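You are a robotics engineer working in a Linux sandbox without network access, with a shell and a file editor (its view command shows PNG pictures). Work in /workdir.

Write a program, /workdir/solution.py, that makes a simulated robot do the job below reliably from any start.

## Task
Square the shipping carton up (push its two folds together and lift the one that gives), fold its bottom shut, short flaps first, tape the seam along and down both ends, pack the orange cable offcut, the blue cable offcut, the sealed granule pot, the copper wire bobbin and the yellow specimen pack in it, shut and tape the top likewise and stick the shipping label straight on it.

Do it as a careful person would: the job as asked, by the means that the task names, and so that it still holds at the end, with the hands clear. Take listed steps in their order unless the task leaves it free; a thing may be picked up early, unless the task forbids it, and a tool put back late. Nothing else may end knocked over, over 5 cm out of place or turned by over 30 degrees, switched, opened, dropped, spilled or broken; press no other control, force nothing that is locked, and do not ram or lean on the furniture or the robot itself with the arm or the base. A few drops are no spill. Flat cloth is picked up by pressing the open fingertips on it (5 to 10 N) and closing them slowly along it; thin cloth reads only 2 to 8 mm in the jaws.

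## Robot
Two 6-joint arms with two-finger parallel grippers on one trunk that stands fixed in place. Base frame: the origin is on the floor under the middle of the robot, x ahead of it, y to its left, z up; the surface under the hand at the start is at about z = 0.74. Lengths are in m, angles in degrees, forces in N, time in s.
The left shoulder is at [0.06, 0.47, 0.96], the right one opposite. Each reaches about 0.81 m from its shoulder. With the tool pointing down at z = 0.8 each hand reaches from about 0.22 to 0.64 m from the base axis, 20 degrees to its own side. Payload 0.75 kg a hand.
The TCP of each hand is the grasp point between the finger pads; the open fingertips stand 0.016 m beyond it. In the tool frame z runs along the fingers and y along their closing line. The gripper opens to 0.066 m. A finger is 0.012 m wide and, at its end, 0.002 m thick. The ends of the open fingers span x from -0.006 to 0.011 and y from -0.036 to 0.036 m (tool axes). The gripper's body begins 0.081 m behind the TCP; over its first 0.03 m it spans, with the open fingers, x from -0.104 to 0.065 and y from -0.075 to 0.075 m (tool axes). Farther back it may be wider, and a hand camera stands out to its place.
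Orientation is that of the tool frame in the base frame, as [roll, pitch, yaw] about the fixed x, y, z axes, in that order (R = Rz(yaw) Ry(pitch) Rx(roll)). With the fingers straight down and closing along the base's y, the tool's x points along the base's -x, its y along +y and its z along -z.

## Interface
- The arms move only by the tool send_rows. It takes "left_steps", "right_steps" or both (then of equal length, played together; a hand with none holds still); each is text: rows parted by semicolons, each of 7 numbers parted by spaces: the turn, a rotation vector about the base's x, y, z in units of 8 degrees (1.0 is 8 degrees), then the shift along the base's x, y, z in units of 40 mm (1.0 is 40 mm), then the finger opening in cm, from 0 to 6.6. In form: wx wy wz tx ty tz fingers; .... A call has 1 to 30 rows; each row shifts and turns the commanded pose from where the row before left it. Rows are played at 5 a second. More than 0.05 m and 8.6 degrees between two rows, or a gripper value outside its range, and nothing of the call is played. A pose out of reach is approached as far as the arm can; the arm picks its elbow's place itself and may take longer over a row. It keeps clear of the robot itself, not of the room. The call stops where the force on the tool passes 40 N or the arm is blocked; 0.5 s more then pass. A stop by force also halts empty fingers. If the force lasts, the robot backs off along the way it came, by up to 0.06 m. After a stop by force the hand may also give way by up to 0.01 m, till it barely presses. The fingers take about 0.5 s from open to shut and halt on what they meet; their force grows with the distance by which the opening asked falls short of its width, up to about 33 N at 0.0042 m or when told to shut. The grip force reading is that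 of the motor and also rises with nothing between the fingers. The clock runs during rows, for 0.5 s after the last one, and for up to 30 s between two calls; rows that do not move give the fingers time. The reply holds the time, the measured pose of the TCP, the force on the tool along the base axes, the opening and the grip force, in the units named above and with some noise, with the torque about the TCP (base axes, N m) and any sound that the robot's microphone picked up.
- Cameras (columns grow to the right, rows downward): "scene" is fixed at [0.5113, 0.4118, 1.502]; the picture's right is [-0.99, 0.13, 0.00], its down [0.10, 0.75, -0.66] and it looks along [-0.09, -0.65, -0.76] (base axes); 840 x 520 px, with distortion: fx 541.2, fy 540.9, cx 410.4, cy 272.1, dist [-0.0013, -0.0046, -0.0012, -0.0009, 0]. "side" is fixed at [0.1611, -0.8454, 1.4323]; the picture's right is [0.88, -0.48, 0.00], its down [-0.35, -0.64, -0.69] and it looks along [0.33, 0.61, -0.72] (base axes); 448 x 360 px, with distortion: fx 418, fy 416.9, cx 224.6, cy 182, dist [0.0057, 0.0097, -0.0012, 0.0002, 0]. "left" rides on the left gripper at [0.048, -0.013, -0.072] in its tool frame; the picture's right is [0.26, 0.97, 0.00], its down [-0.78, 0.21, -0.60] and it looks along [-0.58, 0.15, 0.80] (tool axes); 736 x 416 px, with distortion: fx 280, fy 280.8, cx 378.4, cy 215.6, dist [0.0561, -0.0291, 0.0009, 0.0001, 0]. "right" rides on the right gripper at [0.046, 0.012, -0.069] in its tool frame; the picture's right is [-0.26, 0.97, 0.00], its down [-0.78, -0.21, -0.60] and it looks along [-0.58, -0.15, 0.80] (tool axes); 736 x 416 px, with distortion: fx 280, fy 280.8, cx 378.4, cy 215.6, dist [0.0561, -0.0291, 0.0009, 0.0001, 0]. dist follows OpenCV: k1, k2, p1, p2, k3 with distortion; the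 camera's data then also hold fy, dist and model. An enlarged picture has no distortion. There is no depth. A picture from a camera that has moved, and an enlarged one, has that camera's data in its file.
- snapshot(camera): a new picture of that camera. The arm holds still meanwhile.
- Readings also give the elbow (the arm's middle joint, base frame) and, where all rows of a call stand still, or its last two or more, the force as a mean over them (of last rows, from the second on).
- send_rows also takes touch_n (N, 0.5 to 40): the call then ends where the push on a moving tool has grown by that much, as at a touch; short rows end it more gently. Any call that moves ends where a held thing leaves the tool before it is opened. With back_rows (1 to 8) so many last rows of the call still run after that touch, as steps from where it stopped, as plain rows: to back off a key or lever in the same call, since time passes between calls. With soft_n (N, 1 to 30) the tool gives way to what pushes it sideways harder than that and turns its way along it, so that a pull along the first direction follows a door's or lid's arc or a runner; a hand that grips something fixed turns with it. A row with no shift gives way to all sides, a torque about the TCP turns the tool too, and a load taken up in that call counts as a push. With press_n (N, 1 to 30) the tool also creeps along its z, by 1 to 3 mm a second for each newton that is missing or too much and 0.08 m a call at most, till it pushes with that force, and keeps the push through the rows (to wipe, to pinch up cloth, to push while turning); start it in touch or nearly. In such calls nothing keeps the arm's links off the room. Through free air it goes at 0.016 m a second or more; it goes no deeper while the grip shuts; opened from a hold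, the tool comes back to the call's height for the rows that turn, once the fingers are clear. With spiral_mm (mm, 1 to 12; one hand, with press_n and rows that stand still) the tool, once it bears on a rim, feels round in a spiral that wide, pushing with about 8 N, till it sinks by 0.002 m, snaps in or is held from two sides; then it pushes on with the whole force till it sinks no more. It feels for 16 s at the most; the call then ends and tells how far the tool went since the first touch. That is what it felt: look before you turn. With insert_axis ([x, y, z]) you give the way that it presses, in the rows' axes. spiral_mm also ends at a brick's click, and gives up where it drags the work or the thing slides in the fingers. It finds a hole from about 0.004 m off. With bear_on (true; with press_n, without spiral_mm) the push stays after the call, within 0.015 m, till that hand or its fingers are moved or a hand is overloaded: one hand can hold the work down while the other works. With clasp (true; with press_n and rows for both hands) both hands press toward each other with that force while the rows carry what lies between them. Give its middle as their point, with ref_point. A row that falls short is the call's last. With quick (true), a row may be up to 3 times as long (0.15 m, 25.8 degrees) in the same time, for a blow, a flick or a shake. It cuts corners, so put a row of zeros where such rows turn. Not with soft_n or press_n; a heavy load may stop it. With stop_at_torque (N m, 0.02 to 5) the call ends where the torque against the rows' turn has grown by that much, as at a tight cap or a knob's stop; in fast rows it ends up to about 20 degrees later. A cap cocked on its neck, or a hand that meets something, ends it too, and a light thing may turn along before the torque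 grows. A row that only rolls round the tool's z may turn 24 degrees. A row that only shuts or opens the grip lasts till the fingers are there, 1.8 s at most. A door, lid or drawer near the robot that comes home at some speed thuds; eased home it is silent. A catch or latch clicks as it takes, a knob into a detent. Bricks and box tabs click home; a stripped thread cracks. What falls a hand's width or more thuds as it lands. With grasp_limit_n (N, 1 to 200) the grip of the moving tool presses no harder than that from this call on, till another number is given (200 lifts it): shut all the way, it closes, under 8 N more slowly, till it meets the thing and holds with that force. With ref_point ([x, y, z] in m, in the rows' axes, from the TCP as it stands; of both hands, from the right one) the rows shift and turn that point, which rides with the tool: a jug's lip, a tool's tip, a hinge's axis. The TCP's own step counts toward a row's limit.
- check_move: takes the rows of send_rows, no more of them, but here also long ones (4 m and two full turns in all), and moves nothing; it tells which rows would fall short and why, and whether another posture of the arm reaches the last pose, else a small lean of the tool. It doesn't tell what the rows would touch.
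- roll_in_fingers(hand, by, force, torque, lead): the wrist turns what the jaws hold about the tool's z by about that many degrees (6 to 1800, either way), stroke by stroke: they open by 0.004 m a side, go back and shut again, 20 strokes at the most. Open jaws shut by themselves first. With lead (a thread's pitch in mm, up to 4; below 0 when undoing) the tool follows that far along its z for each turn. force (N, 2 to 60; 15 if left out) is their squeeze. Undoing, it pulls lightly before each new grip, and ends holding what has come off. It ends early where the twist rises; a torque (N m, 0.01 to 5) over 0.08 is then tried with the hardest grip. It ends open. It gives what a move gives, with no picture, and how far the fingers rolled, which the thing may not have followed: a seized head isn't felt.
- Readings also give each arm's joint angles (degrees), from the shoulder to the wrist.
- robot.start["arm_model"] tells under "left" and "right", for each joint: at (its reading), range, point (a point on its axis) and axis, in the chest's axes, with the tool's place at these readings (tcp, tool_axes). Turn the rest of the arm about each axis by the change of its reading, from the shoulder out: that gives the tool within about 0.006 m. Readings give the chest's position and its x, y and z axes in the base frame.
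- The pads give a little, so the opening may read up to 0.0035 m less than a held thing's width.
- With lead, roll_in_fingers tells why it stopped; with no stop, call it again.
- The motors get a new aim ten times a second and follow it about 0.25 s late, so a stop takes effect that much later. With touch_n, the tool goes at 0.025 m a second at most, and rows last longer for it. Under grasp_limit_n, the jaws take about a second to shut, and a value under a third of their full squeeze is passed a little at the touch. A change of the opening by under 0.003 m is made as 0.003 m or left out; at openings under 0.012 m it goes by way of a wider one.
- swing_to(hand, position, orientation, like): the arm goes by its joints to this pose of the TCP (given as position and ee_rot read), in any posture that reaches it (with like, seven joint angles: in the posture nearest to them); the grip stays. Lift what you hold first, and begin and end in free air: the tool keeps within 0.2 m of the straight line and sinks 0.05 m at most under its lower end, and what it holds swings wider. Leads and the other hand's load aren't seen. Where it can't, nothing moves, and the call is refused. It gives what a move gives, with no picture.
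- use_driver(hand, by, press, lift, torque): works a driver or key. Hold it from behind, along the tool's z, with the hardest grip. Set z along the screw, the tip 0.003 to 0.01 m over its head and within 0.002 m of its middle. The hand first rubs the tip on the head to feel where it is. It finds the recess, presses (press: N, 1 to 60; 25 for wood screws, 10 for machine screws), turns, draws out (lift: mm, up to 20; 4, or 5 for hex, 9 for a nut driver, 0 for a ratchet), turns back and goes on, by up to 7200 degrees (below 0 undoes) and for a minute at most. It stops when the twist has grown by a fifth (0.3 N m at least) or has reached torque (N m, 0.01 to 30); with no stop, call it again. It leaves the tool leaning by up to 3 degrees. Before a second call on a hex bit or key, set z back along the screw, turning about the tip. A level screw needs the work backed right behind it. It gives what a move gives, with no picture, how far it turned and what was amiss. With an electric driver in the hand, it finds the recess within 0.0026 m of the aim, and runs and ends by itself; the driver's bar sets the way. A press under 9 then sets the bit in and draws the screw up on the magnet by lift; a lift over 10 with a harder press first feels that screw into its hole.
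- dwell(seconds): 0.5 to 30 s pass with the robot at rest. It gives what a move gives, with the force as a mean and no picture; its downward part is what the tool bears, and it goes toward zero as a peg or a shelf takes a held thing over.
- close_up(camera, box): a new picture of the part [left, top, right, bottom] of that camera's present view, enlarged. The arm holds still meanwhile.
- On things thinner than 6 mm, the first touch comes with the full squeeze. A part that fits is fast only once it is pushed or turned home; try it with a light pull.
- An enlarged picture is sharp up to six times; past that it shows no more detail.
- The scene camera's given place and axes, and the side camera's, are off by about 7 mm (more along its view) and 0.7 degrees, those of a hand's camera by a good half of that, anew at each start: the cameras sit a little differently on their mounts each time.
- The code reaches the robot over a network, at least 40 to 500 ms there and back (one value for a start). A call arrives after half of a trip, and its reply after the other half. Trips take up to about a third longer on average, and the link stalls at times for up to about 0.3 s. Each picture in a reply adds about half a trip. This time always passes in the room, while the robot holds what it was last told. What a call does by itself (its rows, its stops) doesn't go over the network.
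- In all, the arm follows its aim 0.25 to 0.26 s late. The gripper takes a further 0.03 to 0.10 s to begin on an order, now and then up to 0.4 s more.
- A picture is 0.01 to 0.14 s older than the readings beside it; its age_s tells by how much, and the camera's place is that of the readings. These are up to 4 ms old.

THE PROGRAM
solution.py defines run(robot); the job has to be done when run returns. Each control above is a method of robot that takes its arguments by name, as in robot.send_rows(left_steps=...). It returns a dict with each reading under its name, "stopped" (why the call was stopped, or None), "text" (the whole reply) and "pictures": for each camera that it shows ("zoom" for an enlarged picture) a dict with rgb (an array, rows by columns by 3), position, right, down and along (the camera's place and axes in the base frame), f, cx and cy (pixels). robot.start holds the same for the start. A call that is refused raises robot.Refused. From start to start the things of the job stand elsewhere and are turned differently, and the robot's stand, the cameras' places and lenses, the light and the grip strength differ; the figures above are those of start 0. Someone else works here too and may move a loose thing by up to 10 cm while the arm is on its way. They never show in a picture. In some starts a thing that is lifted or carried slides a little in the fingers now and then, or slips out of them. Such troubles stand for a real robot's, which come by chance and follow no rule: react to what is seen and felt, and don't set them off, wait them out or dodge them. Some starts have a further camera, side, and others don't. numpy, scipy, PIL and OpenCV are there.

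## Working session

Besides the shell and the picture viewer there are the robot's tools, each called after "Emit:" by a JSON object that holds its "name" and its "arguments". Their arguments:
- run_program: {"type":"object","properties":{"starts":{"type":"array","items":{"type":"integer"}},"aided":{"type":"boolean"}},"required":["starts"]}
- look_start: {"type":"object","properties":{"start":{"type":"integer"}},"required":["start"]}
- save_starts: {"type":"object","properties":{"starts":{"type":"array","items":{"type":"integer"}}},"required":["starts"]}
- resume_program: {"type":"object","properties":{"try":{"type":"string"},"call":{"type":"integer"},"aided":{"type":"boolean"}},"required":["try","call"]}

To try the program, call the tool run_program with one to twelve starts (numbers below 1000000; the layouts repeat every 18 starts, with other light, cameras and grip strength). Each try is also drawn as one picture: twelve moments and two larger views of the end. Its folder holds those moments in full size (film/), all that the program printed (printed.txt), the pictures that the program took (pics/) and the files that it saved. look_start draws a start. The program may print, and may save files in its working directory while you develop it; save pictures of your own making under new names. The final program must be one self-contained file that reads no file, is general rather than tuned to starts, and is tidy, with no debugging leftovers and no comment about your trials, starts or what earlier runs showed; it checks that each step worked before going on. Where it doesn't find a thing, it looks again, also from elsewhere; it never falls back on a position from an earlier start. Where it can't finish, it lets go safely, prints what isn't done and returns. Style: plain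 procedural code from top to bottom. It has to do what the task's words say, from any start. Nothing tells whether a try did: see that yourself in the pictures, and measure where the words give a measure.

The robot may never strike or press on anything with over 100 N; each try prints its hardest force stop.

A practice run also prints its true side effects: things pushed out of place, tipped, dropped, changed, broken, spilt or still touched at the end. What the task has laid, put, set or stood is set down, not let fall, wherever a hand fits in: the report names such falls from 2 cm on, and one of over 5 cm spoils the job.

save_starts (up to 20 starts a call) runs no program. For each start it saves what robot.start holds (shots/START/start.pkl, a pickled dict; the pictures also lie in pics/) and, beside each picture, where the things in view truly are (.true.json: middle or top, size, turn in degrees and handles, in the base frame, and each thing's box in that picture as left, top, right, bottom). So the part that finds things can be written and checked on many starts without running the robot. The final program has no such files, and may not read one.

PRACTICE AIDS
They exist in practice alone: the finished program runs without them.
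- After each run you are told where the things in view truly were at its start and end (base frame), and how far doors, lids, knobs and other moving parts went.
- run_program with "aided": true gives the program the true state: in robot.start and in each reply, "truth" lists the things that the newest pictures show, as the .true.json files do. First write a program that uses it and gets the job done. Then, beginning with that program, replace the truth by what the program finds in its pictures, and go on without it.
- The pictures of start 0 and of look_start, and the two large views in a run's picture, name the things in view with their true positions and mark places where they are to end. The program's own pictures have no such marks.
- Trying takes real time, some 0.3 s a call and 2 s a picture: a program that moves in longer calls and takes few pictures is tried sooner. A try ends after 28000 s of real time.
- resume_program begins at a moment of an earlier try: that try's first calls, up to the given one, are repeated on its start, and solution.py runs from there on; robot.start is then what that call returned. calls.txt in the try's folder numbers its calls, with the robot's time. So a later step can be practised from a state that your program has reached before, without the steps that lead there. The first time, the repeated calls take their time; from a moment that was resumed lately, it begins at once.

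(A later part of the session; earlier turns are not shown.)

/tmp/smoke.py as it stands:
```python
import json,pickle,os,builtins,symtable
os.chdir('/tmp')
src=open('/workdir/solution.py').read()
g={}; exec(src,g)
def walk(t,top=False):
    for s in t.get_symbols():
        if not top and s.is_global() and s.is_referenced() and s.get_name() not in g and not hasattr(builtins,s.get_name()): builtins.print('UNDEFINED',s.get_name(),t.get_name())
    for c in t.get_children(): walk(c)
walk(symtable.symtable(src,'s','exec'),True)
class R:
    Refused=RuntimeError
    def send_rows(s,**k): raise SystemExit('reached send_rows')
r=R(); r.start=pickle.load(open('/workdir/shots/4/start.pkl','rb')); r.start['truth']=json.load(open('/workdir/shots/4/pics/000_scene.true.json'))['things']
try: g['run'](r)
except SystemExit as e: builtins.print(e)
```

```bash
cd /workdir && cat src/[a-z]_*.py > solution.py && python -m py_compile solution.py && grep -n "print(\|open(\|import \|truth\|pickle" solution.py; grep -n -i "start [0-9]\|trial\|\brun [0-9]\|earlier\|TODO\|debug" solution.py; grep -n "^\s*#" solution.py | cut -c1-170; diff <(cat /tmp/solution_118.py) solution.py | grep -c '^[<>]'; python /tmp/smoke.py; sed -n 1,40p solution.py
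```

```text
1:import re
2:from itertools import islice, product
4:import cv2
5:import numpy as np
6:from scipy.spatial import cKDTree
7:from scipy.spatial.transform import Rotation
1999:            print("Stopped, since %s. Not done: %s." % (trouble, ", ".join(what for what, _ in steps[done:])))
2002:        print("The carton is packed, taped and labelled.")
2006:        print("The hands could not be taken away: %s" % trouble)
572:    """Where a pattern of weighted rectangles (x from, x to, y from, y to, weight; later ones cover earlier ones) gathers most votes."""
28:# ---------------------------------------------------------------- geometry
112:# ---------------------------------------------------------------- motion
296:# ---------------------------------------------------------------- pictures
298:# hue from, hue to, strength from, strength to, least brightness; all against the grey of the table
393:# ---------------------------------------------------------------- fitting shapes to outlines
479:# ---------------------------------------------------------------- calibration
529:# ---------------------------------------------------------------- finding things
532:# colour, length, width, height
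538:# the tape gun's own axes: from the middle of its handle, x toward the nose, y toward the roll, z along the roll's axis
713:# ---------------------------------------------------------------- room to move
715:# the boxes that hold the gripper's rail, its cameras and the wrist, in the tool frame
829:# ---------------------------------------------------------------- the survey
915:# ---------------------------------------------------------------- moving the items
1122:# ---------------------------------------------------------------- the carton
1126:# S["box"] holds x, y, the azimuth of its length, how far its walls are out of square, and how far its upper flaps are folded in:
1127:# the short ones ahead and behind, the long ones on the left and on the right
1210:# ---------------------------------------------------------------- holding it between both hands
1258:# ---------------------------------------------------------------- squaring the carton up
1395:# ---------------------------------------------------------------- turning it over and moving it
1494:# ---------------------------------------------------------------- the flaps
1561:# ---------------------------------------------------------------- the tape gun
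1763:# ---------------------------------------------------------------- packing
1766:# where each item goes: along the carton, across it and above its floor, and the hand's tilt and lean;
1767:# the two tall ones stand on each other in the middle, clear of the short flaps
1840:# ---------------------------------------------------------------- the label
1941:# ---------------------------------------------------------------- the job
241
reached send_rows
import re
from itertools import islice, product

import cv2
import numpy as np
from scipy.spatial import cKDTree
from scipy.spatial.transform import Rotation

A = np.array
X, Y, Z = np.eye(3)
DOWN = np.diag([-1.0, 1.0, -1.0])
TABLE = 0.74
HANDS = ("left", "right")
SHOULDER = {"left": A([0.06, 0.47, 0.96]), "right": A([0.06, -0.47, 0.96])}
UPPER_ARM, UPPER_ARM_OFFSET, FOREARM, WRIST = 0.3058, 11.22, 0.300, 0.1997
FOLDED, STRETCH = 0.16, 0.598
FRICTION_BAND = A([0.22, 0.82, 0.48, 0.26, 0.28, 0.26])
TIP = 0.016
OPEN = 0.066

S = {}  # the robot, its last reply, the commanded poses and openings, and what is known of the scene


class Failed(Exception):
    """A step could not be done."""


# ---------------------------------------------------------------- geometry

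def unit(v):
    return A(v, float) / np.linalg.norm(v)


def rot(axis, deg):
    return Rotation.from_rotvec(unit(axis) * np.radians(deg)).as_matrix()


def turned(degs):
    return Rotation.from_rotvec(np.radians(degs)).as_matrix()
```

```bash
cd /workdir && cp solution.py /tmp/solution_126.py && rm -rf /tmp/src_126 && cp -r src /tmp/src_126
```

```text
(no output)
```

Emit:
{"name": "run_program", "arguments": {"starts": [242,237,252,253,254,255,256,257,258,259,260,261]}}

```text
start 242: the program ran to its end; ended at 1396 s after 615 calls; force stops 0; side effects: none; picture: runs/126_start242/film.png
truly, at the start (base frame, m): orange cable offcut middle [0.353, -0.02, 0.754], turned 29.0 degrees; shipping carton inside top [0.382, -0.28, 0.828], turned -70.0 degrees; blue cable offcut middle [0.502, 0.194, 0.752], turned 162.0 degrees; sealed granule pot middle [0.309, 0.091, 0.76], turned 156.0 degrees; copper wire bobbin middle [0.39, 0.097, 0.758], turned -88.0 degrees; yellow specimen pack middle [0.547, 0.108, 0.754], turned -70.0 degrees; shipping label middle [0.556, -0.01, 0.815], turned -91.0 degrees; spindle tube middle [0.5, 0.75, 0.788], turned -90.0 degrees; shipping carton left bottom flap middle [0.328, -0.262, 0.749], turned to 0.0 degrees (shut 90.0, open 0.0); shipping carton left wall middle [0.412, -0.231, 0.749], turned to 2.0 degrees (shut 90.0, open 0.0); shipping carton front bottom flap middle [0.336, -0.296, 0.742], turned to 0.0 degrees (shut 90.0, open 0.0); drum stave middle [0.461, 0.833, 0.792], turned 180.0 degrees; drum stave middle [0.503, 0.833, 0.792], turned 180.0 degrees; shipping carton left top flap middle [0.497, -0.2, 0.749], turned to 0.0 degrees (shut 90.0, open 0.0); shipping carton front top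 flap middle [0.512, -0.232, 0.742], turned to 0.0 degrees (shut 90.0, open 0.0); drum stave middle [0.545, 0.833, 0.792], turned 180.0 degrees
truly, at the end (base frame, m): shipping carton middle [0.434, -0.102, 0.792], turned -49.0 degrees; orange cable offcut middle [0.39, -0.109, 0.761], turned 134.0 degrees; shipping carton inside top [0.369, -0.159, 0.748], turned -49.0 degrees; blue cable offcut middle [0.315, -0.176, 0.759], turned -50.0 degrees; sealed granule pot middle [0.371, -0.166, 0.763], turned 45.0 degrees; copper wire bobbin middle [0.371, -0.164, 0.801], turned 160.0 degrees; yellow specimen pack middle [0.32, -0.109, 0.761], turned -138.0 degrees; shipping label middle [0.383, -0.116, 0.845], turned -139.0 degrees; red tape gun middle [0.466, -0.626, 0.769], turned 20.0 degrees; shipping carton back top flap middle [0.339, -0.191, 0.843], turned to 90.0 degrees (shut 90.0, open 0.0); shipping carton right top flap middle [0.421, -0.22, 0.839], turned to 90.6 degrees (shut 90.0, open 0.0); shipping carton back wall middle [0.306, -0.22, 0.792], turned to 91.4 degrees (shut 90.0, open 0.0)
truly, parts that move: shipping carton left bottom flap turns from 90 (shut) to 0 (open) degrees: 0 at the start, -29.6 to 144.9 on the way, 89.7 at the end; shipping carton left wall turns from 90 (shut) to 0 (open) degrees: 2 at the start, 2 to 135 on the way, 88.6 at the end; shipping carton front bottom flap turns from 90 (shut) to 0 (open) degrees: 0 at the start, 0 to 90.3 on the way, 90 at the end; shipping carton left top flap turns from 90 (shut) to 0 (open) degrees: 0 at the start, -26.3 to 137.1 on the way, 90.1 at the end; shipping carton front top flap turns from 90 (shut) to 0 (open) degrees: 0 at the start, -3.9 to 90.3 on the way, 90.3 at the end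; shipping carton back bottom flap turns from 90 (shut) to 0 (open) degrees: 0 at the start, 0 to 90.3 on the way, 90 at the end; shipping carton right bottom flap turns from 90 (shut) to 0 (open) degrees: -0 at the start, -33 to 145.4 on the way, 89.7 at the end; shipping carton back wall turns from 90 (shut) to 0 (open) degrees: 178 at the start, 45 to 178 on the way, 91.4 at the end
The carton is packed, taped and labelled.

start 237: the program ran to its end; ended at 1331 s after 573 calls; force stops 0; side effects: none; picture: runs/126_start237/film.png
truly, at the start (base frame, m): shipping carton middle [0.362, -0.08, 0.742], turned -89.0 degrees; orange cable offcut middle [0.452, 0.087, 0.754], turned 176.0 degrees; shipping carton inside top [0.317, -0.08, 0.828], turned -89.0 degrees; blue cable offcut middle [0.359, 0.176, 0.752], turned 23.0 degrees; sealed granule pot middle [0.311, 0.283, 0.76], turned 16.0 degrees; copper wire bobbin middle [0.636, 0.252, 0.758], turned 179.0 degrees; yellow specimen pack middle [0.434, 0.341, 0.754], turned 131.0 degrees; shipping label middle [0.594, 0.145, 0.815], turned -104.0 degrees; shipping carton left wall middle [0.362, -0.045, 0.749], turned to 2.0 degrees (shut 90.0, open 0.0); shipping carton left bottom flap middle [0.272, -0.046, 0.749], turned to 0.0 degrees (shut 90.0, open 0.0); shipping carton front bottom flap middle [0.268, -0.081, 0.742], turned to 0.0 degrees (shut 90.0, open 0.0); shipping carton back wall middle [0.364, -0.25, 0.752], turned to 178.0 degrees (shut 90.0, open 0.0); shipping carton left top flap middle [0.452, -0.044, 0.749], turned to 0.0 degrees (shut 90.0, open 0.0); shipping carton front top flap middle [0.456, -0.079, 0.742], turned to 0.0 degrees (shut 90.0, open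 0.0); shipping carton back bottom flap middle [0.27, -0.251, 0.752], turned to 0.0 degrees (shut 90.0, open 0.0); shipping carton back top flap middle [0.457, -0.249, 0.752], turned to 0.0 degrees (shut 90.0, open 0.0)
truly, at the end (base frame, m): shipping carton middle [0.438, -0.093, 0.792], turned -49.0 degrees; orange cable offcut middle [0.388, -0.098, 0.761], turned 131.0 degrees; shipping carton inside top [0.373, -0.15, 0.748], turned -49.0 degrees; blue cable offcut middle [0.311, -0.163, 0.759], turned -50.0 degrees; sealed granule pot middle [0.37, -0.151, 0.763], turned -45.0 degrees; copper wire bobbin middle [0.37, -0.149, 0.801], turned 75.0 degrees; yellow specimen pack middle [0.325, -0.088, 0.761], turned -139.0 degrees; shipping label middle [0.387, -0.103, 0.845], turned -141.0 degrees; shipping carton right top flap middle [0.424, -0.209, 0.839], turned to 90.2 degrees (shut 90.0, open 0.0); shipping carton back top flap middle [0.339, -0.178, 0.843], turned to 89.9 degrees (shut 90.0, open 0.0)
truly, parts that move: shipping carton left wall turns from 90 (shut) to 0 (open) degrees: 2 at the start, 2 to 135 on the way, 90 at the end; shipping carton left bottom flap turns from 90 (shut) to 0 (open) degrees: 0 at the start, -27.3 to 144 on the way, 89.7 at the end; shipping carton front bottom flap turns from 90 (shut) to 0 (open) degrees: 0 at the start, 0 to 90.3 on the way, 90 at the end; shipping carton back wall turns from 90 (shut) to 0 (open) degrees: 178 at the start, 45 to 178 on the way, 90 at the end; shipping carton left top flap turns from 90 (shut) to 0 (open) degrees: 0 at the start, -23.4 to 137 on the way, 90 at the end; shipping carton front top flap turns from 90 (shut) to 0 (open) degrees: 0 at the start, -1 to 90.3 on the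 way, 90.3 at the end; shipping carton back bottom flap turns from 90 (shut) to 0 (open) degrees: 0 at the start, 0 to 90.3 on the way, 90 at the end; shipping carton back top flap turns from 90 (shut) to 0 (open) degrees: 0 at the start, -1.5 to 90.3 on the way, 89.9 at the end
The carton is packed, taped and labelled.

start 252: the program ran to its end; ended at 1543 s after 608 calls; force stops 0; side effects: none; picture: runs/126_start252/film.png
truly, at the start (base frame, m): shipping carton middle [0.481, -0.288, 0.742], turned -113.0 degrees; orange cable offcut middle [0.377, -0.091, 0.754], turned 2.0 degrees; shipping carton inside top [0.44, -0.271, 0.828], turned -113.0 degrees; blue cable offcut middle [0.392, -0.041, 0.752], turned 3.0 degrees; sealed granule pot middle [0.384, 0.129, 0.76], turned 117.0 degrees; copper wire bobbin middle [0.349, 0.033, 0.758], turned -153.0 degrees; yellow specimen pack middle [0.56, 0.094, 0.754], turned -129.0 degrees; shipping label middle [0.56, -0.05, 0.815], turned -90.0 degrees; shipping carton back wall middle [0.415, -0.445, 0.752], turned to 178.0 degrees (shut 90.0, open 0.0); shipping carton back top flap middle [0.502, -0.481, 0.752], turned to 0.0 degrees (shut 90.0, open 0.0); shipping carton back bottom flap middle [0.329, -0.409, 0.752], turned to 0.0 degrees (shut 90.0, open 0.0); shipping carton right wall middle [0.402, -0.477, 0.745], turned to 2.0 degrees (shut 90.0, open 0.0); shipping carton right top flap middle [0.485, -0.512, 0.745], turned to -0.0 degrees (shut 90.0, open 0.0); shipping carton right bottom flap middle [0.319, -0.442, 0.745], turned to -0.0 degrees (shut 90.0, open 0.0); shipping carton left wall middle [0.495, -0.256, 0.749], turned to 2.0 degrees (shut 90.0, open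 0.0); shipping carton front top flap middle [0.568, -0.325, 0.742], turned to 0.0 degrees (shut 90.0, open 0.0)
truly, at the end (base frame, m): shipping carton middle [0.434, -0.103, 0.792], turned -49.0 degrees; orange cable offcut middle [0.395, -0.108, 0.761], turned -50.0 degrees; shipping carton inside top [0.368, -0.16, 0.748], turned -49.0 degrees; blue cable offcut middle [0.315, -0.175, 0.759], turned 130.0 degrees; sealed granule pot middle [0.37, -0.166, 0.763], turned 5.0 degrees; copper wire bobbin middle [0.373, -0.164, 0.801], turned 96.0 degrees; yellow specimen pack middle [0.323, -0.109, 0.761], turned -140.0 degrees; shipping label middle [0.382, -0.115, 0.845], turned -140.0 degrees; red tape gun middle [0.46, -0.733, 0.769], turned 16.0 degrees; shipping carton back top flap middle [0.337, -0.191, 0.843], turned to 89.9 degrees (shut 90.0, open 0.0); shipping carton right top flap middle [0.42, -0.221, 0.838], turned to 91.4 degrees (shut 90.0, open 0.0); shipping carton back wall middle [0.304, -0.219, 0.792], turned to 91.1 degrees (shut 90.0, open 0.0)
truly, parts that move: shipping carton back wall turns from 90 (shut) to 0 (open) degrees: 178 at the start, 45 to 178 on the way, 91.1 at the end; shipping carton back top flap turns from 90 (shut) to 0 (open) degrees: 0 at the start, -4.3 to 90.3 on the way, 89.9 at the end; shipping carton back bottom flap turns from 90 (shut) to 0 (open) degrees: 0 at the start, 0 to 90.3 on the way, 90 at the end; shipping carton right wall turns from 90 (shut) to 0 (open) degrees: 2 at the start, 2 to 135 on the way, 88.9 at the end; shipping carton right top flap turns from 90 (shut) to 0 (open) degrees: -0 at the start, -32.7 to 149.9 on the way, 91.4 at the end; shipping carton right bottom flap turns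 from 90 (shut) to 0 (open) degrees: -0 at the start, -34.6 to 149.9 on the way, 89.7 at the end; shipping carton left wall turns from 90 (shut) to 0 (open) degrees: 2 at the start, 2 to 135 on the way, 88.9 at the end; shipping carton front top flap turns from 90 (shut) to 0 (open) degrees: 0 at the start, -3.7 to 90.4 on the way, 90.3 at the end
The carton is packed, taped and labelled.

start 253: the program ran to its end; ended at 1528 s after 594 calls; force stops 0; side effects: none; picture: runs/126_start253/film.png
truly, at the start (base frame, m): shipping carton middle [0.389, -0.181, 0.742], turned -105.0 degrees; orange cable offcut middle [0.298, 0.011, 0.754], turned 7.0 degrees; shipping carton inside top [0.346, -0.169, 0.828], turned -105.0 degrees; blue cable offcut middle [0.325, 0.07, 0.752], turned 0.0 degrees; sealed granule pot middle [0.375, 0.131, 0.76], turned -124.0 degrees; copper wire bobbin middle [0.285, 0.27, 0.758], turned 134.0 degrees; yellow specimen pack middle [0.433, 0.266, 0.754], turned -154.0 degrees; shipping label middle [0.55, 0.076, 0.815], turned -113.0 degrees; shipping carton left bottom flap middle [0.312, -0.123, 0.749], turned to 0.0 degrees (shut 90.0, open 0.0); shipping carton front bottom flap middle [0.298, -0.156, 0.742], turned to 0.0 degrees (shut 90.0, open 0.0); shipping carton left wall middle [0.398, -0.147, 0.749], turned to 2.0 degrees (shut 90.0, open 0.0); label feeder middle [0.574, 0.066, 0.777], turned -113.0 degrees; shipping carton left top flap middle [0.485, -0.171, 0.749], turned to 0.0 degrees (shut 90.0, open 0.0); shipping carton back bottom flap middle [0.253, -0.32, 0.752], turned to 0.0 degrees (shut 90.0, open 0.0); shipping carton front top flap middle [0.479, -0.206, 0.742], turned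 to 0.0 degrees (shut 90.0, open 0.0); shipping carton back wall middle [0.344, -0.345, 0.752], turned to 178.0 degrees (shut 90.0, open 0.0)
truly, at the end (base frame, m): shipping carton middle [0.416, -0.107, 0.792], turned -49.0 degrees; orange cable offcut middle [0.372, -0.111, 0.761], turned -46.0 degrees; shipping carton inside top [0.351, -0.164, 0.748], turned -49.0 degrees; blue cable offcut middle [0.295, -0.175, 0.759], turned -48.0 degrees; sealed granule pot middle [0.357, -0.165, 0.763], turned 123.0 degrees; copper wire bobbin middle [0.347, -0.17, 0.801], turned 23.0 degrees; yellow specimen pack middle [0.301, -0.112, 0.761], turned 40.0 degrees; shipping label middle [0.37, -0.119, 0.845], turned -140.0 degrees; red tape gun middle [0.462, -0.602, 0.769], turned 30.0 degrees; shipping carton right top flap middle [0.403, -0.225, 0.839], turned to 90.6 degrees (shut 90.0, open 0.0); shipping carton back top flap middle [0.32, -0.195, 0.843], turned to 89.9 degrees (shut 90.0, open 0.0); shipping carton back wall middle [0.287, -0.223, 0.792], turned to 91.3 degrees (shut 90.0, open 0.0); shipping carton right wall middle [0.431, -0.258, 0.792], turned to 88.7 degrees (shut 90.0, open 0.0)
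truly, parts that move: shipping carton left bottom flap turns from 90 (shut) to 0 (open) degrees: 0 at the start, -28 to 144.3 on the way, 89.7 at the end; shipping carton front bottom flap turns from 90 (shut) to 0 (open) degrees: 0 at the start, 0 to 90.3 on the way, 90 at the end; shipping carton left wall turns from 90 (shut) to 0 (open) degrees: 2 at the start, 2 to 135 on the way, 88.7 at the end; shipping carton left top flap turns from 90 (shut) to 0 (open) degrees: 0 at the start, -26.1 to 137 on the way, 90.1 at the end; shipping carton back bottom flap turns from 90 (shut) to 0 (open) degrees: 0 at the start, 0 to 90.3 on the way, 90 at the end; shipping carton front top flap turns from 90 (shut) to 0 (open) degrees: 0 at the start, -3.2 to 90.3 on the way, 90.3 at the end; shipping carton back wall turns from 90 (shut) to 0 (open) degrees: 178 at the start, 45 to 178 on the way, 91.3 at the end; shipping carton right wall turns from 90 (shut) to 0 (open) degrees: 2 at the start, 2 to 135 on the way, 88.7 at the end
The carton is packed, taped and labelled.

start 254: the program ran to its end; ended at 1341 s after 571 calls; force stops 0; side effects: none; picture: runs/126_start254/film.png
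truly, at the start (base frame, m): shipping carton middle [0.476, -0.221, 0.742], turned -99.0 degrees; orange cable offcut middle [0.349, -0.041, 0.754], turned 7.0 degrees; shipping carton inside top [0.432, -0.214, 0.828], turned -99.0 degrees; blue cable offcut middle [0.353, 0.02, 0.752], turned 5.0 degrees; sealed granule pot middle [0.468, 0.098, 0.76], turned 3.0 degrees; copper wire bobbin middle [0.467, 0.171, 0.758], turned 147.0 degrees; yellow specimen pack middle [0.343, 0.176, 0.754], turned 54.0 degrees; shipping label middle [0.567, 0.013, 0.815], turned -97.0 degrees; shipping carton back wall middle [0.449, -0.389, 0.752], turned to 178.0 degrees (shut 90.0, open 0.0); shipping carton back bottom flap middle [0.357, -0.374, 0.752], turned to 0.0 degrees (shut 90.0, open 0.0); shipping carton right wall middle [0.444, -0.424, 0.745], turned to 2.0 degrees (shut 90.0, open 0.0); shipping carton back top flap middle [0.542, -0.403, 0.752], turned to 0.0 degrees (shut 90.0, open 0.0); shipping carton right bottom flap middle [0.355, -0.409, 0.745], turned to -0.0 degrees (shut 90.0, open 0.0); shipping carton right top flap middle [0.533, -0.437, 0.745], turned to -0.0 degrees (shut 90.0, open 0.0); shipping carton left wall middle [0.481, -0.186, 0.749], turned to 2.0 degrees (shut 90.0, open 0.0); shipping carton front bottom flap middle [0.383, -0.206, 0.742], turned to 0.0 degrees (shut 90.0, open 0.0)
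truly, at the end (base frame, m): shipping carton middle [0.433, -0.1, 0.792], turned -48.0 degrees; orange cable offcut middle [0.386, -0.109, 0.761], turned -48.0 degrees; shipping carton inside top [0.368, -0.158, 0.748], turned -48.0 degrees; blue cable offcut middle [0.312, -0.182, 0.759], turned -51.0 degrees; sealed granule pot middle [0.366, -0.168, 0.763], turned -106.0 degrees; copper wire bobbin middle [0.367, -0.167, 0.801], turned 38.0 degrees; shipping label middle [0.384, -0.11, 0.845], turned -140.0 degrees; red tape gun middle [0.534, -0.594, 0.769], turned 4.0 degrees; shipping carton right top flap middle [0.421, -0.217, 0.839], turned to 90.2 degrees (shut 90.0, open 0.0); shipping carton back top flap middle [0.336, -0.188, 0.843], turned to 89.9 degrees (shut 90.0, open 0.0); shipping carton back wall middle [0.304, -0.217, 0.792], turned to 90.3 degrees (shut 90.0, open 0.0)
truly, parts that move: shipping carton back wall turns from 90 (shut) to 0 (open) degrees: 178 at the start, 45 to 178 on the way, 90.3 at the end; shipping carton back bottom flap turns from 90 (shut) to 0 (open) degrees: 0 at the start, 0 to 90.3 on the way, 90 at the end; shipping carton right wall turns from 90 (shut) to 0 (open) degrees: 2 at the start, 2 to 135 on the way, 89.7 at the end; shipping carton back top flap turns from 90 (shut) to 0 (open) degrees: 0 at the start, -5.2 to 90.3 on the way, 89.9 at the end; shipping carton right bottom flap turns from 90 (shut) to 0 (open) degrees: -0 at the start, -33.3 to 148 on the way, 89.7 at the end; shipping carton right top flap turns from 90 (shut) to 0 (open) degrees: -0 at the start, -32.6 to 147.8 on the way, 90.2 at the end; shipping carton left wall turns from 90 (shut) to 0 (open) degrees: 2 at the start, 2 to 135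 on the way, 89.7 at the end; shipping carton front bottom flap turns from 90 (shut) to 0 (open) degrees: 0 at the start, 0 to 90.3 on the way, 90 at the end
The carton is packed, taped and labelled.

start 255: the program ran to its end; ended at 1417 s after 589 calls; force stops 0; side effects: none; picture: runs/126_start255/film.png
truly, at the start (base frame, m): shipping carton middle [0.362, -0.08, 0.742], turned -89.0 degrees; orange cable offcut middle [0.452, 0.087, 0.754], turned 176.0 degrees; shipping carton inside top [0.317, -0.08, 0.828], turned -89.0 degrees; blue cable offcut middle [0.359, 0.176, 0.752], turned 23.0 degrees; sealed granule pot middle [0.311, 0.283, 0.76], turned 16.0 degrees; copper wire bobbin middle [0.636, 0.252, 0.758], turned 179.0 degrees; yellow specimen pack middle [0.434, 0.341, 0.754], turned 131.0 degrees; shipping label middle [0.594, 0.145, 0.815], turned -104.0 degrees; label feeder middle [0.619, 0.139, 0.777], turned -104.0 degrees; shipping carton left bottom flap middle [0.272, -0.046, 0.749], turned to 0.0 degrees (shut 90.0, open 0.0); shipping carton front bottom flap middle [0.268, -0.081, 0.742], turned to 0.0 degrees (shut 90.0, open 0.0); shipping carton left wall middle [0.362, -0.045, 0.749], turned to 2.0 degrees (shut 90.0, open 0.0); shipping carton back bottom flap middle [0.27, -0.251, 0.752], turned to 0.0 degrees (shut 90.0, open 0.0); shipping carton back wall middle [0.364, -0.25, 0.752], turned to 178.0 degrees (shut 90.0, open 0.0); shipping carton left top flap middle [0.452, -0.044, 0.749], turned to 0.0 degrees (shut 90.0, open 0.0); shipping carton front top flap middle [0.456, -0.079, 0.742], turned to 0.0 degrees (shut 90.0, open 0.0)
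truly, at the end (base frame, m): shipping carton middle [0.432, -0.096, 0.792], turned -48.0 degrees; shipping carton inside top [0.368, -0.153, 0.748], turned -48.0 degrees; blue cable offcut middle [0.309, -0.167, 0.759], turned -49.0 degrees; sealed granule pot middle [0.366, -0.154, 0.763], turned -63.0 degrees; copper wire bobbin middle [0.366, -0.152, 0.801], turned 57.0 degrees; yellow specimen pack middle [0.319, -0.095, 0.761], turned -138.0 degrees; shipping label middle [0.384, -0.107, 0.845], turned -140.0 degrees; shipping carton right top flap middle [0.42, -0.213, 0.837], turned to 92.3 degrees (shut 90.0, open 0.0); shipping carton back top flap middle [0.336, -0.183, 0.843], turned to 89.9 degrees (shut 90.0, open 0.0); shipping carton back wall middle [0.304, -0.212, 0.792], turned to 90.6 degrees (shut 90.0, open 0.0)
truly, parts that move: shipping carton left bottom flap turns from 90 (shut) to 0 (open) degrees: 0 at the start, -26.6 to 144.9 on the way, 89.7 at the end; shipping carton front bottom flap turns from 90 (shut) to 0 (open) degrees: 0 at the start, 0 to 90.4 on the way, 90 at the end; shipping carton left wall turns from 90 (shut) to 0 (open) degrees: 2 at the start, 2 to 135 on the way, 89.4 at the end; shipping carton back bottom flap turns from 90 (shut) to 0 (open) degrees: 0 at the start, 0 to 90.4 on the way, 90 at the end; shipping carton back wall turns from 90 (shut) to 0 (open) degrees: 178 at the start, 45 to 178 on the way, 90.6 at the end; shipping carton left top flap turns from 90 (shut) to 0 (open) degrees: 0 at the start, -23 to 137 on the way, 90.1 at the end; shipping carton front top flap turns from 90 (shut) to 0 (open) degrees: 0 at the start, -2.1 to 90.4 on the way, 90.3 at the end; shipping carton right bottom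 flap turns from 90 (shut) to 0 (open) degrees: -0 at the start, -34 to 147.1 on the way, 89.7 at the end
The carton is packed, taped and labelled.

start 256: the program ran to its end; ended at 1505 s after 573 calls; force stops 0; side effects: none; picture: runs/126_start256/film.png
truly, at the start (base frame, m): shipping carton middle [0.389, -0.189, 0.742], turned -69.0 degrees; orange cable offcut middle [0.416, 0.021, 0.754], turned 178.0 degrees; shipping carton inside top [0.347, -0.205, 0.828], turned -69.0 degrees; blue cable offcut middle [0.347, 0.099, 0.752], turned -3.0 degrees; sealed granule pot middle [0.447, 0.284, 0.76], turned -5.0 degrees; copper wire bobbin middle [0.384, 0.203, 0.758], turned -173.0 degrees; yellow specimen pack middle [0.263, 0.245, 0.754], turned 167.0 degrees; shipping label middle [0.552, 0.039, 0.815], turned -86.0 degrees; shipping carton back wall middle [0.45, -0.347, 0.752], turned to 178.0 degrees (shut 90.0, open 0.0); shipping carton left wall middle [0.376, -0.156, 0.749], turned to 2.0 degrees (shut 90.0, open 0.0); shipping carton back top flap middle [0.538, -0.314, 0.752], turned to 0.0 degrees (shut 90.0, open 0.0); shipping carton front top flap middle [0.477, -0.155, 0.742], turned to 0.0 degrees (shut 90.0, open 0.0); shipping carton back bottom flap middle [0.362, -0.381, 0.752], turned to 0.0 degrees (shut 90.0, open 0.0); shipping carton front bottom flap middle [0.301, -0.223, 0.742], turned to 0.0 degrees (shut 90.0, open 0.0); shipping carton left top flap middle [0.46, -0.124, 0.749], turned to 0.0 degrees (shut 90.0, open 0.0); shipping carton left bottom flap middle [0.292, -0.188, 0.749], turned to 0.0 degrees (shut 90.0, open 0.0)
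truly, at the end (base frame, m): shipping carton middle [0.408, -0.101, 0.792], turned -49.0 degrees; orange cable offcut middle [0.37, -0.105, 0.761], turned 132.0 degrees; shipping carton inside top [0.343, -0.158, 0.748], turned -49.0 degrees; blue cable offcut middle [0.292, -0.174, 0.759], turned -50.0 degrees; sealed granule pot middle [0.345, -0.165, 0.763], turned -118.0 degrees; copper wire bobbin middle [0.351, -0.163, 0.801], turned 75.0 degrees; yellow specimen pack middle [0.294, -0.11, 0.761], turned 42.0 degrees; shipping label middle [0.359, -0.112, 0.845], turned -138.0 degrees; red tape gun middle [0.482, -0.589, 0.769], turned -6.0 degrees; shipping carton right top flap middle [0.395, -0.219, 0.838], turned to 91.7 degrees (shut 90.0, open 0.0); shipping carton back top flap middle [0.313, -0.189, 0.843], turned to 89.9 degrees (shut 90.0, open 0.0); shipping carton back wall middle [0.28, -0.218, 0.792], turned to 91.4 degrees (shut 90.0, open 0.0); shipping carton right wall middle [0.424, -0.251, 0.792], turned to 88.6 degrees (shut 90.0, open 0.0)
truly, parts that move: shipping carton back wall turns from 90 (shut) to 0 (open) degrees: 178 at the start, 45 to 178 on the way, 91.4 at the end; shipping carton left wall turns from 90 (shut) to 0 (open) degrees: 2 at the start, 2 to 135 on the way, 88.6 at the end; shipping carton back top flap turns from 90 (shut) to 0 (open) degrees: 0 at the start, -3.7 to 90.3 on the way, 89.9 at the end; shipping carton front top flap turns from 90 (shut) to 0 (open) degrees: 0 at the start, -4.3 to 90.4 on the way, 90.4 at the end; shipping carton back bottom flap turns from 90 (shut) to 0 (open) degrees: 0 at the start, 0 to 90.3 on the way, 90 at the end; shipping carton front bottom flap turns from 90 (shut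) to 0 (open) degrees: 0 at the start, 0 to 90.3 on the way, 90 at the end; shipping carton left top flap turns from 90 (shut) to 0 (open) degrees: 0 at the start, -25.9 to 137.1 on the way, 90.4 at the end; shipping carton left bottom flap turns from 90 (shut) to 0 (open) degrees: 0 at the start, -29.4 to 143.8 on the way, 89.7 at the end
The carton is packed, taped and labelled.

start 257: the program ran to its end; ended at 1361 s after 574 calls; force stops 1, the hardest at 40 N; side effects: none; picture: runs/126_start257/film.png
truly, at the start (base frame, m): shipping carton middle [0.432, -0.089, 0.742], turned -94.0 degrees; orange cable offcut middle [0.364, 0.096, 0.754], turned -3.0 degrees; shipping carton inside top [0.388, -0.086, 0.828], turned -94.0 degrees; blue cable offcut middle [0.255, 0.135, 0.752], turned -87.0 degrees; sealed granule pot middle [0.334, 0.379, 0.76], turned -25.0 degrees; copper wire bobbin middle [0.379, 0.257, 0.758], turned -136.0 degrees; yellow specimen pack middle [0.446, 0.182, 0.754], turned 84.0 degrees; shipping label middle [0.559, 0.157, 0.815], turned -98.0 degrees; shipping carton left bottom flap middle [0.345, -0.048, 0.749], turned to 0.0 degrees (shut 90.0, open 0.0); shipping carton front bottom flap middle [0.339, -0.082, 0.742], turned to 0.0 degrees (shut 90.0, open 0.0); shipping carton left wall middle [0.435, -0.054, 0.749], turned to 2.0 degrees (shut 90.0, open 0.0); shipping carton back bottom flap middle [0.326, -0.252, 0.752], turned to 0.0 degrees (shut 90.0, open 0.0); shipping carton left top flap middle [0.525, -0.061, 0.749], turned to 0.0 degrees (shut 90.0, open 0.0); shipping carton right bottom flap middle [0.327, -0.287, 0.745], turned to -0.0 degrees (shut 90.0, open 0.0); shipping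 carton back wall middle [0.42, -0.259, 0.752], turned to 178.0 degrees (shut 90.0, open 0.0); shipping carton front top flap middle [0.526, -0.097, 0.742], turned to 0.0 degrees (shut 90.0, open 0.0)
truly, at the end (base frame, m): shipping carton middle [0.411, -0.099, 0.792], turned -48.0 degrees; orange cable offcut middle [0.372, -0.114, 0.761], turned -49.0 degrees; shipping carton inside top [0.346, -0.157, 0.748], turned -48.0 degrees; blue cable offcut middle [0.294, -0.181, 0.759], turned 132.0 degrees; sealed granule pot middle [0.349, -0.167, 0.763], turned -139.0 degrees; yellow specimen pack middle [0.298, -0.112, 0.761], turned 43.0 degrees; shipping label middle [0.362, -0.11, 0.845], turned -140.0 degrees; red tape gun middle [0.491, -0.487, 0.769], turned 8.0 degrees; shipping carton right top flap middle [0.399, -0.218, 0.839], turned to 90.8 degrees (shut 90.0, open 0.0); shipping carton back top flap middle [0.316, -0.189, 0.843], turned to 89.9 degrees (shut 90.0, open 0.0); shipping carton back wall middle [0.284, -0.218, 0.792], turned to 91.3 degrees (shut 90.0, open 0.0)
truly, parts that move: shipping carton left bottom flap turns from 90 (shut) to 0 (open) degrees: 0 at the start, -30.2 to 143.6 on the way, 89.7 at the end; shipping carton front bottom flap turns from 90 (shut) to 0 (open) degrees: 0 at the start, 0 to 90.3 on the way, 90 at the end; shipping carton left wall turns from 90 (shut) to 0 (open) degrees: 2 at the start, 2 to 135 on the way, 88.7 at the end; shipping carton back bottom flap turns from 90 (shut) to 0 (open) degrees: 0 at the start, 0 to 90.3 on the way, 90 at the end; shipping carton left top flap turns from 90 (shut) to 0 (open) degrees: 0 at the start, -27.3 to 137.1 on the way, 90.1 at the end; shipping carton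 right bottom flap turns from 90 (shut) to 0 (open) degrees: -0 at the start, -31.3 to 147.9 on the way, 89.7 at the end; shipping carton back wall turns from 90 (shut) to 0 (open) degrees: 178 at the start, 45 to 178 on the way, 91.3 at the end; shipping carton front top flap turns from 90 (shut) to 0 (open) degrees: 0 at the start, -3.6 to 90.4 on the way, 90.3 at the end
The carton is packed, taped and labelled.

start 258: the program ran to its end; ended at 1731 s after 701 calls; force stops 0; side effects: none; picture: runs/126_start258/film.png
truly, at the start (base frame, m): shipping carton middle [0.44, -0.115, 0.742], turned -90.0 degrees; orange cable offcut middle [0.373, 0.044, 0.754], turned 6.0 degrees; shipping carton inside top [0.395, -0.115, 0.828], turned -90.0 degrees; blue cable offcut middle [0.484, 0.292, 0.752], turned 167.0 degrees; sealed granule pot middle [0.31, 0.147, 0.76], turned -115.0 degrees; copper wire bobbin middle [0.416, 0.216, 0.758], turned 125.0 degrees; yellow specimen pack middle [0.455, 0.121, 0.754], turned -104.0 degrees; shipping label middle [0.56, 0.1, 0.815], turned -90.0 degrees; shipping carton left bottom flap middle [0.35, -0.08, 0.749], turned to 0.0 degrees (shut 90.0, open 0.0); shipping carton front bottom flap middle [0.346, -0.115, 0.742], turned to 0.0 degrees (shut 90.0, open 0.0); shipping carton left wall middle [0.44, -0.08, 0.749], turned to 2.0 degrees (shut 90.0, open 0.0); shipping carton back bottom flap middle [0.346, -0.285, 0.752], turned to 0.0 degrees (shut 90.0, open 0.0); shipping carton left top flap middle [0.53, -0.08, 0.749], turned to 0.0 degrees (shut 90.0, open 0.0); shipping carton front top flap middle [0.534, -0.115, 0.742], turned to 0.0 degrees (shut 90.0, open 0.0); shipping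 carton back wall middle [0.44, -0.285, 0.752], turned to 178.0 degrees (shut 90.0, open 0.0); shipping carton right bottom flap middle [0.35, -0.32, 0.745], turned to -0.0 degrees (shut 90.0, open 0.0)
truly, at the end (base frame, m): shipping carton middle [0.435, -0.099, 0.792], turned -48.0 degrees; orange cable offcut middle [0.383, -0.105, 0.761], turned 133.0 degrees; shipping carton inside top [0.371, -0.157, 0.748], turned -48.0 degrees; blue cable offcut middle [0.313, -0.17, 0.759], turned 130.0 degrees; sealed granule pot middle [0.368, -0.162, 0.763], turned 135.0 degrees; yellow specimen pack middle [0.318, -0.102, 0.761], turned 43.0 degrees; shipping label middle [0.384, -0.112, 0.845], turned -139.0 degrees; red tape gun middle [0.461, -0.533, 0.769], turned 11.0 degrees; shipping carton back top flap middle [0.339, -0.187, 0.843], turned to 89.9 degrees (shut 90.0, open 0.0); shipping carton right top flap middle [0.424, -0.216, 0.839], turned to 90.3 degrees (shut 90.0, open 0.0); shipping carton back wall middle [0.307, -0.216, 0.792], turned to 90.6 degrees (shut 90.0, open 0.0)
truly, parts that move: shipping carton left bottom flap turns from 90 (shut) to 0 (open) degrees: 0 at the start, -27.4 to 143.5 on the way, 89.7 at the end; shipping carton front bottom flap turns from 90 (shut) to 0 (open) degrees: 0 at the start, 0 to 90.3 on the way, 90 at the end; shipping carton left wall turns from 90 (shut) to 0 (open) degrees: 2 at the start, 2 to 135 on the way, 89.4 at the end; shipping carton back bottom flap turns from 90 (shut) to 0 (open) degrees: 0 at the start, 0 to 90.3 on the way, 90 at the end; shipping carton left top flap turns from 90 (shut) to 0 (open) degrees: 0 at the start, -25.4 to 137 on the way, 90.1 at the end; shipping carton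 front top flap turns from 90 (shut) to 0 (open) degrees: 0 at the start, -2.1 to 90.3 on the way, 90.3 at the end; shipping carton back wall turns from 90 (shut) to 0 (open) degrees: 178 at the start, 45 to 178 on the way, 90.6 at the end; shipping carton right bottom flap turns from 90 (shut) to 0 (open) degrees: -0 at the start, -32.7 to 147.4 on the way, 89.7 at the end
The carton is packed, taped and labelled.

start 259: the program ran to its end; ended at 1402 s after 614 calls; force stops 0; side effects: none; picture: runs/126_start259/film.png
truly, at the start (base frame, m): shipping carton middle [0.439, -0.29, 0.742], turned -89.0 degrees; orange cable offcut middle [0.369, 0.113, 0.754], turned -89.0 degrees; shipping carton inside top [0.395, -0.291, 0.828], turned -89.0 degrees; blue cable offcut middle [0.449, -0.012, 0.752], turned -10.0 degrees; sealed granule pot middle [0.495, 0.064, 0.76], turned 109.0 degrees; copper wire bobbin middle [0.409, -0.092, 0.758], turned 73.0 degrees; yellow specimen pack middle [0.644, 0.076, 0.754], turned 4.0 degrees; shipping label middle [0.599, -0.072, 0.815], turned -92.0 degrees; shipping carton left bottom flap middle [0.349, -0.256, 0.749], turned to 0.0 degrees (shut 90.0, open 0.0); shipping carton front bottom flap middle [0.345, -0.291, 0.742], turned to 0.0 degrees (shut 90.0, open 0.0); shipping carton back bottom flap middle [0.347, -0.461, 0.752], turned to 0.0 degrees (shut 90.0, open 0.0); shipping carton left wall middle [0.439, -0.255, 0.749], turned to 2.0 degrees (shut 90.0, open 0.0); shipping carton back wall middle [0.441, -0.46, 0.752], turned to 178.0 degrees (shut 90.0, open 0.0); shipping carton right bottom flap middle [0.352, -0.496, 0.745], turned to -0.0 degrees (shut 90.0, open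 0.0); shipping carton right wall middle [0.442, -0.495, 0.745], turned to 2.0 degrees (shut 90.0, open 0.0); shipping carton left top flap middle [0.529, -0.254, 0.749], turned to 0.0 degrees (shut 90.0, open 0.0)
truly, at the end (base frame, m): shipping carton middle [0.451, -0.101, 0.792], turned -49.0 degrees; orange cable offcut middle [0.413, -0.105, 0.761], turned -50.0 degrees; shipping carton inside top [0.386, -0.158, 0.748], turned -49.0 degrees; blue cable offcut middle [0.332, -0.172, 0.759], turned -50.0 degrees; sealed granule pot middle [0.39, -0.164, 0.763], turned -2.0 degrees; copper wire bobbin middle [0.39, -0.166, 0.801], turned -35.0 degrees; yellow specimen pack middle [0.339, -0.107, 0.761], turned 41.0 degrees; shipping label middle [0.4, -0.113, 0.845], turned -139.0 degrees; shipping carton back top flap middle [0.354, -0.189, 0.843], turned to 90.0 degrees (shut 90.0, open 0.0); shipping carton right top flap middle [0.438, -0.218, 0.838], turned to 91.0 degrees (shut 90.0, open 0.0); shipping carton back wall middle [0.322, -0.217, 0.792], turned to 90.7 degrees (shut 90.0, open 0.0)
truly, parts that move: shipping carton left bottom flap turns from 90 (shut) to 0 (open) degrees: 0 at the start, -28.6 to 145.2 on the way, 89.7 at the end; shipping carton front bottom flap turns from 90 (shut) to 0 (open) degrees: 0 at the start, 0 to 90.3 on the way, 90 at the end; shipping carton back bottom flap turns from 90 (shut) to 0 (open) degrees: 0 at the start, 0 to 90.3 on the way, 90 at the end; shipping carton left wall turns from 90 (shut) to 0 (open) degrees: 2 at the start, 2 to 135 on the way, 89.3 at the end; shipping carton back wall turns from 90 (shut) to 0 (open) degrees: 178 at the start, 45 to 178 on the way, 90.7 at the end; shipping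 carton right bottom flap turns from 90 (shut) to 0 (open) degrees: -0 at the start, -33.8 to 149.2 on the way, 89.7 at the end; shipping carton right wall turns from 90 (shut) to 0 (open) degrees: 2 at the start, 2 to 135 on the way, 89.3 at the end; shipping carton left top flap turns from 90 (shut) to 0 (open) degrees: 0 at the start, -28.1 to 137 on the way, 90.2 at the end
The carton is packed, taped and labelled.

start 260: the program ran to its end; ended at 1564 s after 644 calls; force stops 0; side effects: none; picture: runs/126_start260/film.png
truly, at the start (base frame, m): shipping carton middle [0.424, -0.264, 0.742], turned -70.0 degrees; orange cable offcut middle [0.353, -0.02, 0.754], turned 29.0 degrees; shipping carton inside top [0.382, -0.28, 0.828], turned -70.0 degrees; blue cable offcut middle [0.502, 0.194, 0.752], turned 162.0 degrees; sealed granule pot middle [0.309, 0.091, 0.76], turned 156.0 degrees; copper wire bobbin middle [0.39, 0.097, 0.758], turned -88.0 degrees; yellow specimen pack middle [0.547, 0.108, 0.754], turned -70.0 degrees; shipping label middle [0.556, -0.01, 0.815], turned -91.0 degrees; shipping carton left bottom flap middle [0.328, -0.262, 0.749], turned to 0.0 degrees (shut 90.0, open 0.0); shipping carton front bottom flap middle [0.336, -0.296, 0.742], turned to 0.0 degrees (shut 90.0, open 0.0); shipping carton left wall middle [0.412, -0.231, 0.749], turned to 2.0 degrees (shut 90.0, open 0.0); label feeder middle [0.582, -0.011, 0.777], turned -91.0 degrees; shipping carton back bottom flap middle [0.394, -0.456, 0.752], turned to 0.0 degrees (shut 90.0, open 0.0); shipping carton back wall middle [0.483, -0.424, 0.752], turned to 178.0 degrees (shut 90.0, open 0.0); shipping carton left top flap middle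 [0.497, -0.2, 0.749], turned to 0.0 degrees (shut 90.0, open 0.0); shipping carton front top flap middle [0.512, -0.232, 0.742], turned to 0.0 degrees (shut 90.0, open 0.0)
truly, at the end (base frame, m): shipping carton middle [0.43, -0.097, 0.792], turned -48.0 degrees; orange cable offcut middle [0.389, -0.1, 0.761], turned 132.0 degrees; shipping carton inside top [0.365, -0.154, 0.748], turned -48.0 degrees; blue cable offcut middle [0.311, -0.171, 0.759], turned 131.0 degrees; sealed granule pot middle [0.366, -0.159, 0.763], turned 97.0 degrees; copper wire bobbin middle [0.362, -0.158, 0.801], turned -118.0 degrees; yellow specimen pack middle [0.316, -0.104, 0.761], turned 43.0 degrees; shipping label middle [0.378, -0.111, 0.845], turned -139.0 degrees; red tape gun middle [0.464, -0.628, 0.769], turned 20.0 degrees; shipping carton right top flap middle [0.418, -0.214, 0.838], turned to 92.0 degrees (shut 90.0, open 0.0); shipping carton back top flap middle [0.334, -0.185, 0.843], turned to 89.9 degrees (shut 90.0, open 0.0); shipping carton back wall middle [0.301, -0.213, 0.792], turned to 90.5 degrees (shut 90.0, open 0.0)
truly, parts that move: shipping carton left bottom flap turns from 90 (shut) to 0 (open) degrees: 0 at the start, -28 to 143.5 on the way, 89.7 at the end; shipping carton front bottom flap turns from 90 (shut) to 0 (open) degrees: 0 at the start, 0 to 90.3 on the way, 90 at the end; shipping carton left wall turns from 90 (shut) to 0 (open) degrees: 2 at the start, 2 to 135 on the way, 89.5 at the end; shipping carton back bottom flap turns from 90 (shut) to 0 (open) degrees: 0 at the start, 0 to 90.3 on the way, 90 at the end; shipping carton back wall turns from 90 (shut) to 0 (open) degrees: 178 at the start, 45 to 178 on the way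, 90.5 at the end; shipping carton left top flap turns from 90 (shut) to 0 (open) degrees: 0 at the start, -28.9 to 137.1 on the way, 90.4 at the end; shipping carton front top flap turns from 90 (shut) to 0 (open) degrees: 0 at the start, -2.6 to 90.4 on the way, 90.3 at the end; shipping carton right bottom flap turns from 90 (shut) to 0 (open) degrees: -0 at the start, -32.3 to 148.8 on the way, 89.7 at the end
The carton is packed, taped and labelled.

start 261: the program ran to its end; ended at 1401 s after 580 calls; force stops 0; side effects: none; picture: runs/126_start261/film.png
truly, at the start (base frame, m): shipping carton middle [0.42, -0.266, 0.742], turned -82.0 degrees; orange cable offcut middle [0.316, -0.094, 0.754], turned 11.0 degrees; shipping carton inside top [0.376, -0.272, 0.828], turned -82.0 degrees; blue cable offcut middle [0.381, 0.009, 0.752], turned -168.0 degrees; sealed granule pot middle [0.254, 0.07, 0.76], turned 144.0 degrees; copper wire bobbin middle [0.339, 0.16, 0.758], turned -112.0 degrees; yellow specimen pack middle [0.46, 0.145, 0.754], turned -30.0 degrees; shipping label middle [0.531, -0.001, 0.815], turned -116.0 degrees; shipping carton back wall middle [0.443, -0.435, 0.752], turned to 178.0 degrees (shut 90.0, open 0.0); shipping carton back top flap middle [0.536, -0.422, 0.752], turned to 0.0 degrees (shut 90.0, open 0.0); shipping carton back bottom flap middle [0.35, -0.447, 0.752], turned to 0.0 degrees (shut 90.0, open 0.0); shipping carton right wall middle [0.447, -0.47, 0.745], turned to 2.0 degrees (shut 90.0, open 0.0); shipping carton right top flap middle [0.537, -0.457, 0.745], turned to -0.0 degrees (shut 90.0, open 0.0); shipping carton right bottom flap middle [0.358, -0.481, 0.745], turned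 to -0.0 degrees (shut 90.0, open 0.0); shipping carton left wall middle [0.416, -0.231, 0.749], turned to 2.0 degrees (shut 90.0, open 0.0); shipping carton front top flap middle [0.513, -0.254, 0.742], turned to 0.0 degrees (shut 90.0, open 0.0)
truly, at the end (base frame, m): shipping carton middle [0.412, -0.091, 0.792], turned -49.0 degrees; orange cable offcut middle [0.364, -0.1, 0.761], turned -49.0 degrees; shipping carton inside top [0.346, -0.148, 0.748], turned -49.0 degrees; blue cable offcut middle [0.287, -0.168, 0.759], turned -54.0 degrees; sealed granule pot middle [0.34, -0.156, 0.763], turned 31.0 degrees; copper wire bobbin middle [0.345, -0.153, 0.801], turned 165.0 degrees; yellow specimen pack middle [0.295, -0.098, 0.761], turned -138.0 degrees; shipping label middle [0.358, -0.101, 0.845], turned -142.0 degrees; red tape gun middle [0.433, -0.669, 0.769], turned -13.0 degrees; shipping carton right top flap middle [0.398, -0.208, 0.838], turned to 91.5 degrees (shut 90.0, open 0.0); shipping carton back top flap middle [0.314, -0.178, 0.843], turned to 90.0 degrees (shut 90.0, open 0.0)
truly, parts that move: shipping carton back wall turns from 90 (shut) to 0 (open) degrees: 178 at the start, 45 to 178 on the way, 90.4 at the end; shipping carton back top flap turns from 90 (shut) to 0 (open) degrees: 0 at the start, -3.5 to 90.4 on the way, 90 at the end; shipping carton back bottom flap turns from 90 (shut) to 0 (open) degrees: 0 at the start, 0 to 90.3 on the way, 90 at the end; shipping carton right wall turns from 90 (shut) to 0 (open) degrees: 2 at the start, 2 to 135 on the way, 89.6 at the end; shipping carton right top flap turns from 90 (shut) to 0 (open) degrees: -0 at the start, -32.8 to 150.1 on the way, 91.5 at the end; shipping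 carton right bottom flap turns from 90 (shut) to 0 (open) degrees: -0 at the start, -33 to 148.3 on the way, 89.7 at the end; shipping carton left wall turns from 90 (shut) to 0 (open) degrees: 2 at the start, 2 to 135 on the way, 89.6 at the end; shipping carton front top flap turns from 90 (shut) to 0 (open) degrees: 0 at the start, -1.4 to 90.4 on the way, 90.4 at the end
The carton is packed, taped and labelled.
```

```bash
cd /workdir; for s in 254 255 257 258; do ls runs/126_start$s/film | tr '\n' ' '; ls runs/126_start$s/pics | grep png | tail -22 | tr '\n' ' '; echo; done
```

```text
00_0s.png 01_48s.png 02_100s.png 03_127s.png 04_203s.png 05_287s.png 06_435s.png 07_604s.png 08_834s.png 09_978s.png 10_1158s.png 11_1341s.png 442_left.png 453_left.png 469_right.png 477_left.png 497_left.png 498_right.png 514_left.png 515_right.png 530_left.png 531_right.png 533_right.png 547_left.png 583_right.png 585_left.png 586_right.png 588_left.png 590_right.png 593_left.png 602_right.png 620_left.png 621_right.png 623_right.png 
00_0s.png 01_39s.png 02_96s.png 03_137s.png 04_218s.png 05_303s.png 06_501s.png 07_697s.png 08_915s.png 09_1068s.png 10_1249s.png 11_1417s.png 457_left.png 469_left.png 487_right.png 498_left.png 516_left.png 517_right.png 533_left.png 534_right.png 550_left.png 551_right.png 553_right.png 566_left.png 603_right.png 605_left.png 606_right.png 608_left.png 610_right.png 614_left.png 623_right.png 641_left.png 642_right.png 644_right.png 
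00_0s.png 01_38s.png 02_95s.png 03_140s.png 04_216s.png 05_318s.png 06_444s.png 07_620s.png 08_856s.png 09_1008s.png 10_1179s.png 11_1361s.png 438_left.png 450_left.png 473_right.png 484_left.png 503_left.png 504_right.png 520_left.png 521_right.png 536_left.png 537_right.png 539_right.png 553_left.png 588_right.png 590_left.png 591_right.png 593_left.png 595_right.png 598_left.png 607_right.png 625_left.png 626_right.png 628_right.png 
00_0s.png 01_39s.png 02_107s.png 03_154s.png 04_263s.png 05_389s.png 06_610s.png 07_839s.png 08_1041s.png 09_1222s.png 10_1506s.png 11_1731s.png 574_left.png 585_left.png 605_right.png 615_left.png 633_left.png 634_right.png 650_left.png 651_right.png 666_left.png 667_right.png 669_right.png 681_left.png 720_right.png 722_left.png 723_right.png 725_left.png 727_right.png 730_left.png 739_right.png 757_left.png 758_right.png 760_right.png 
```

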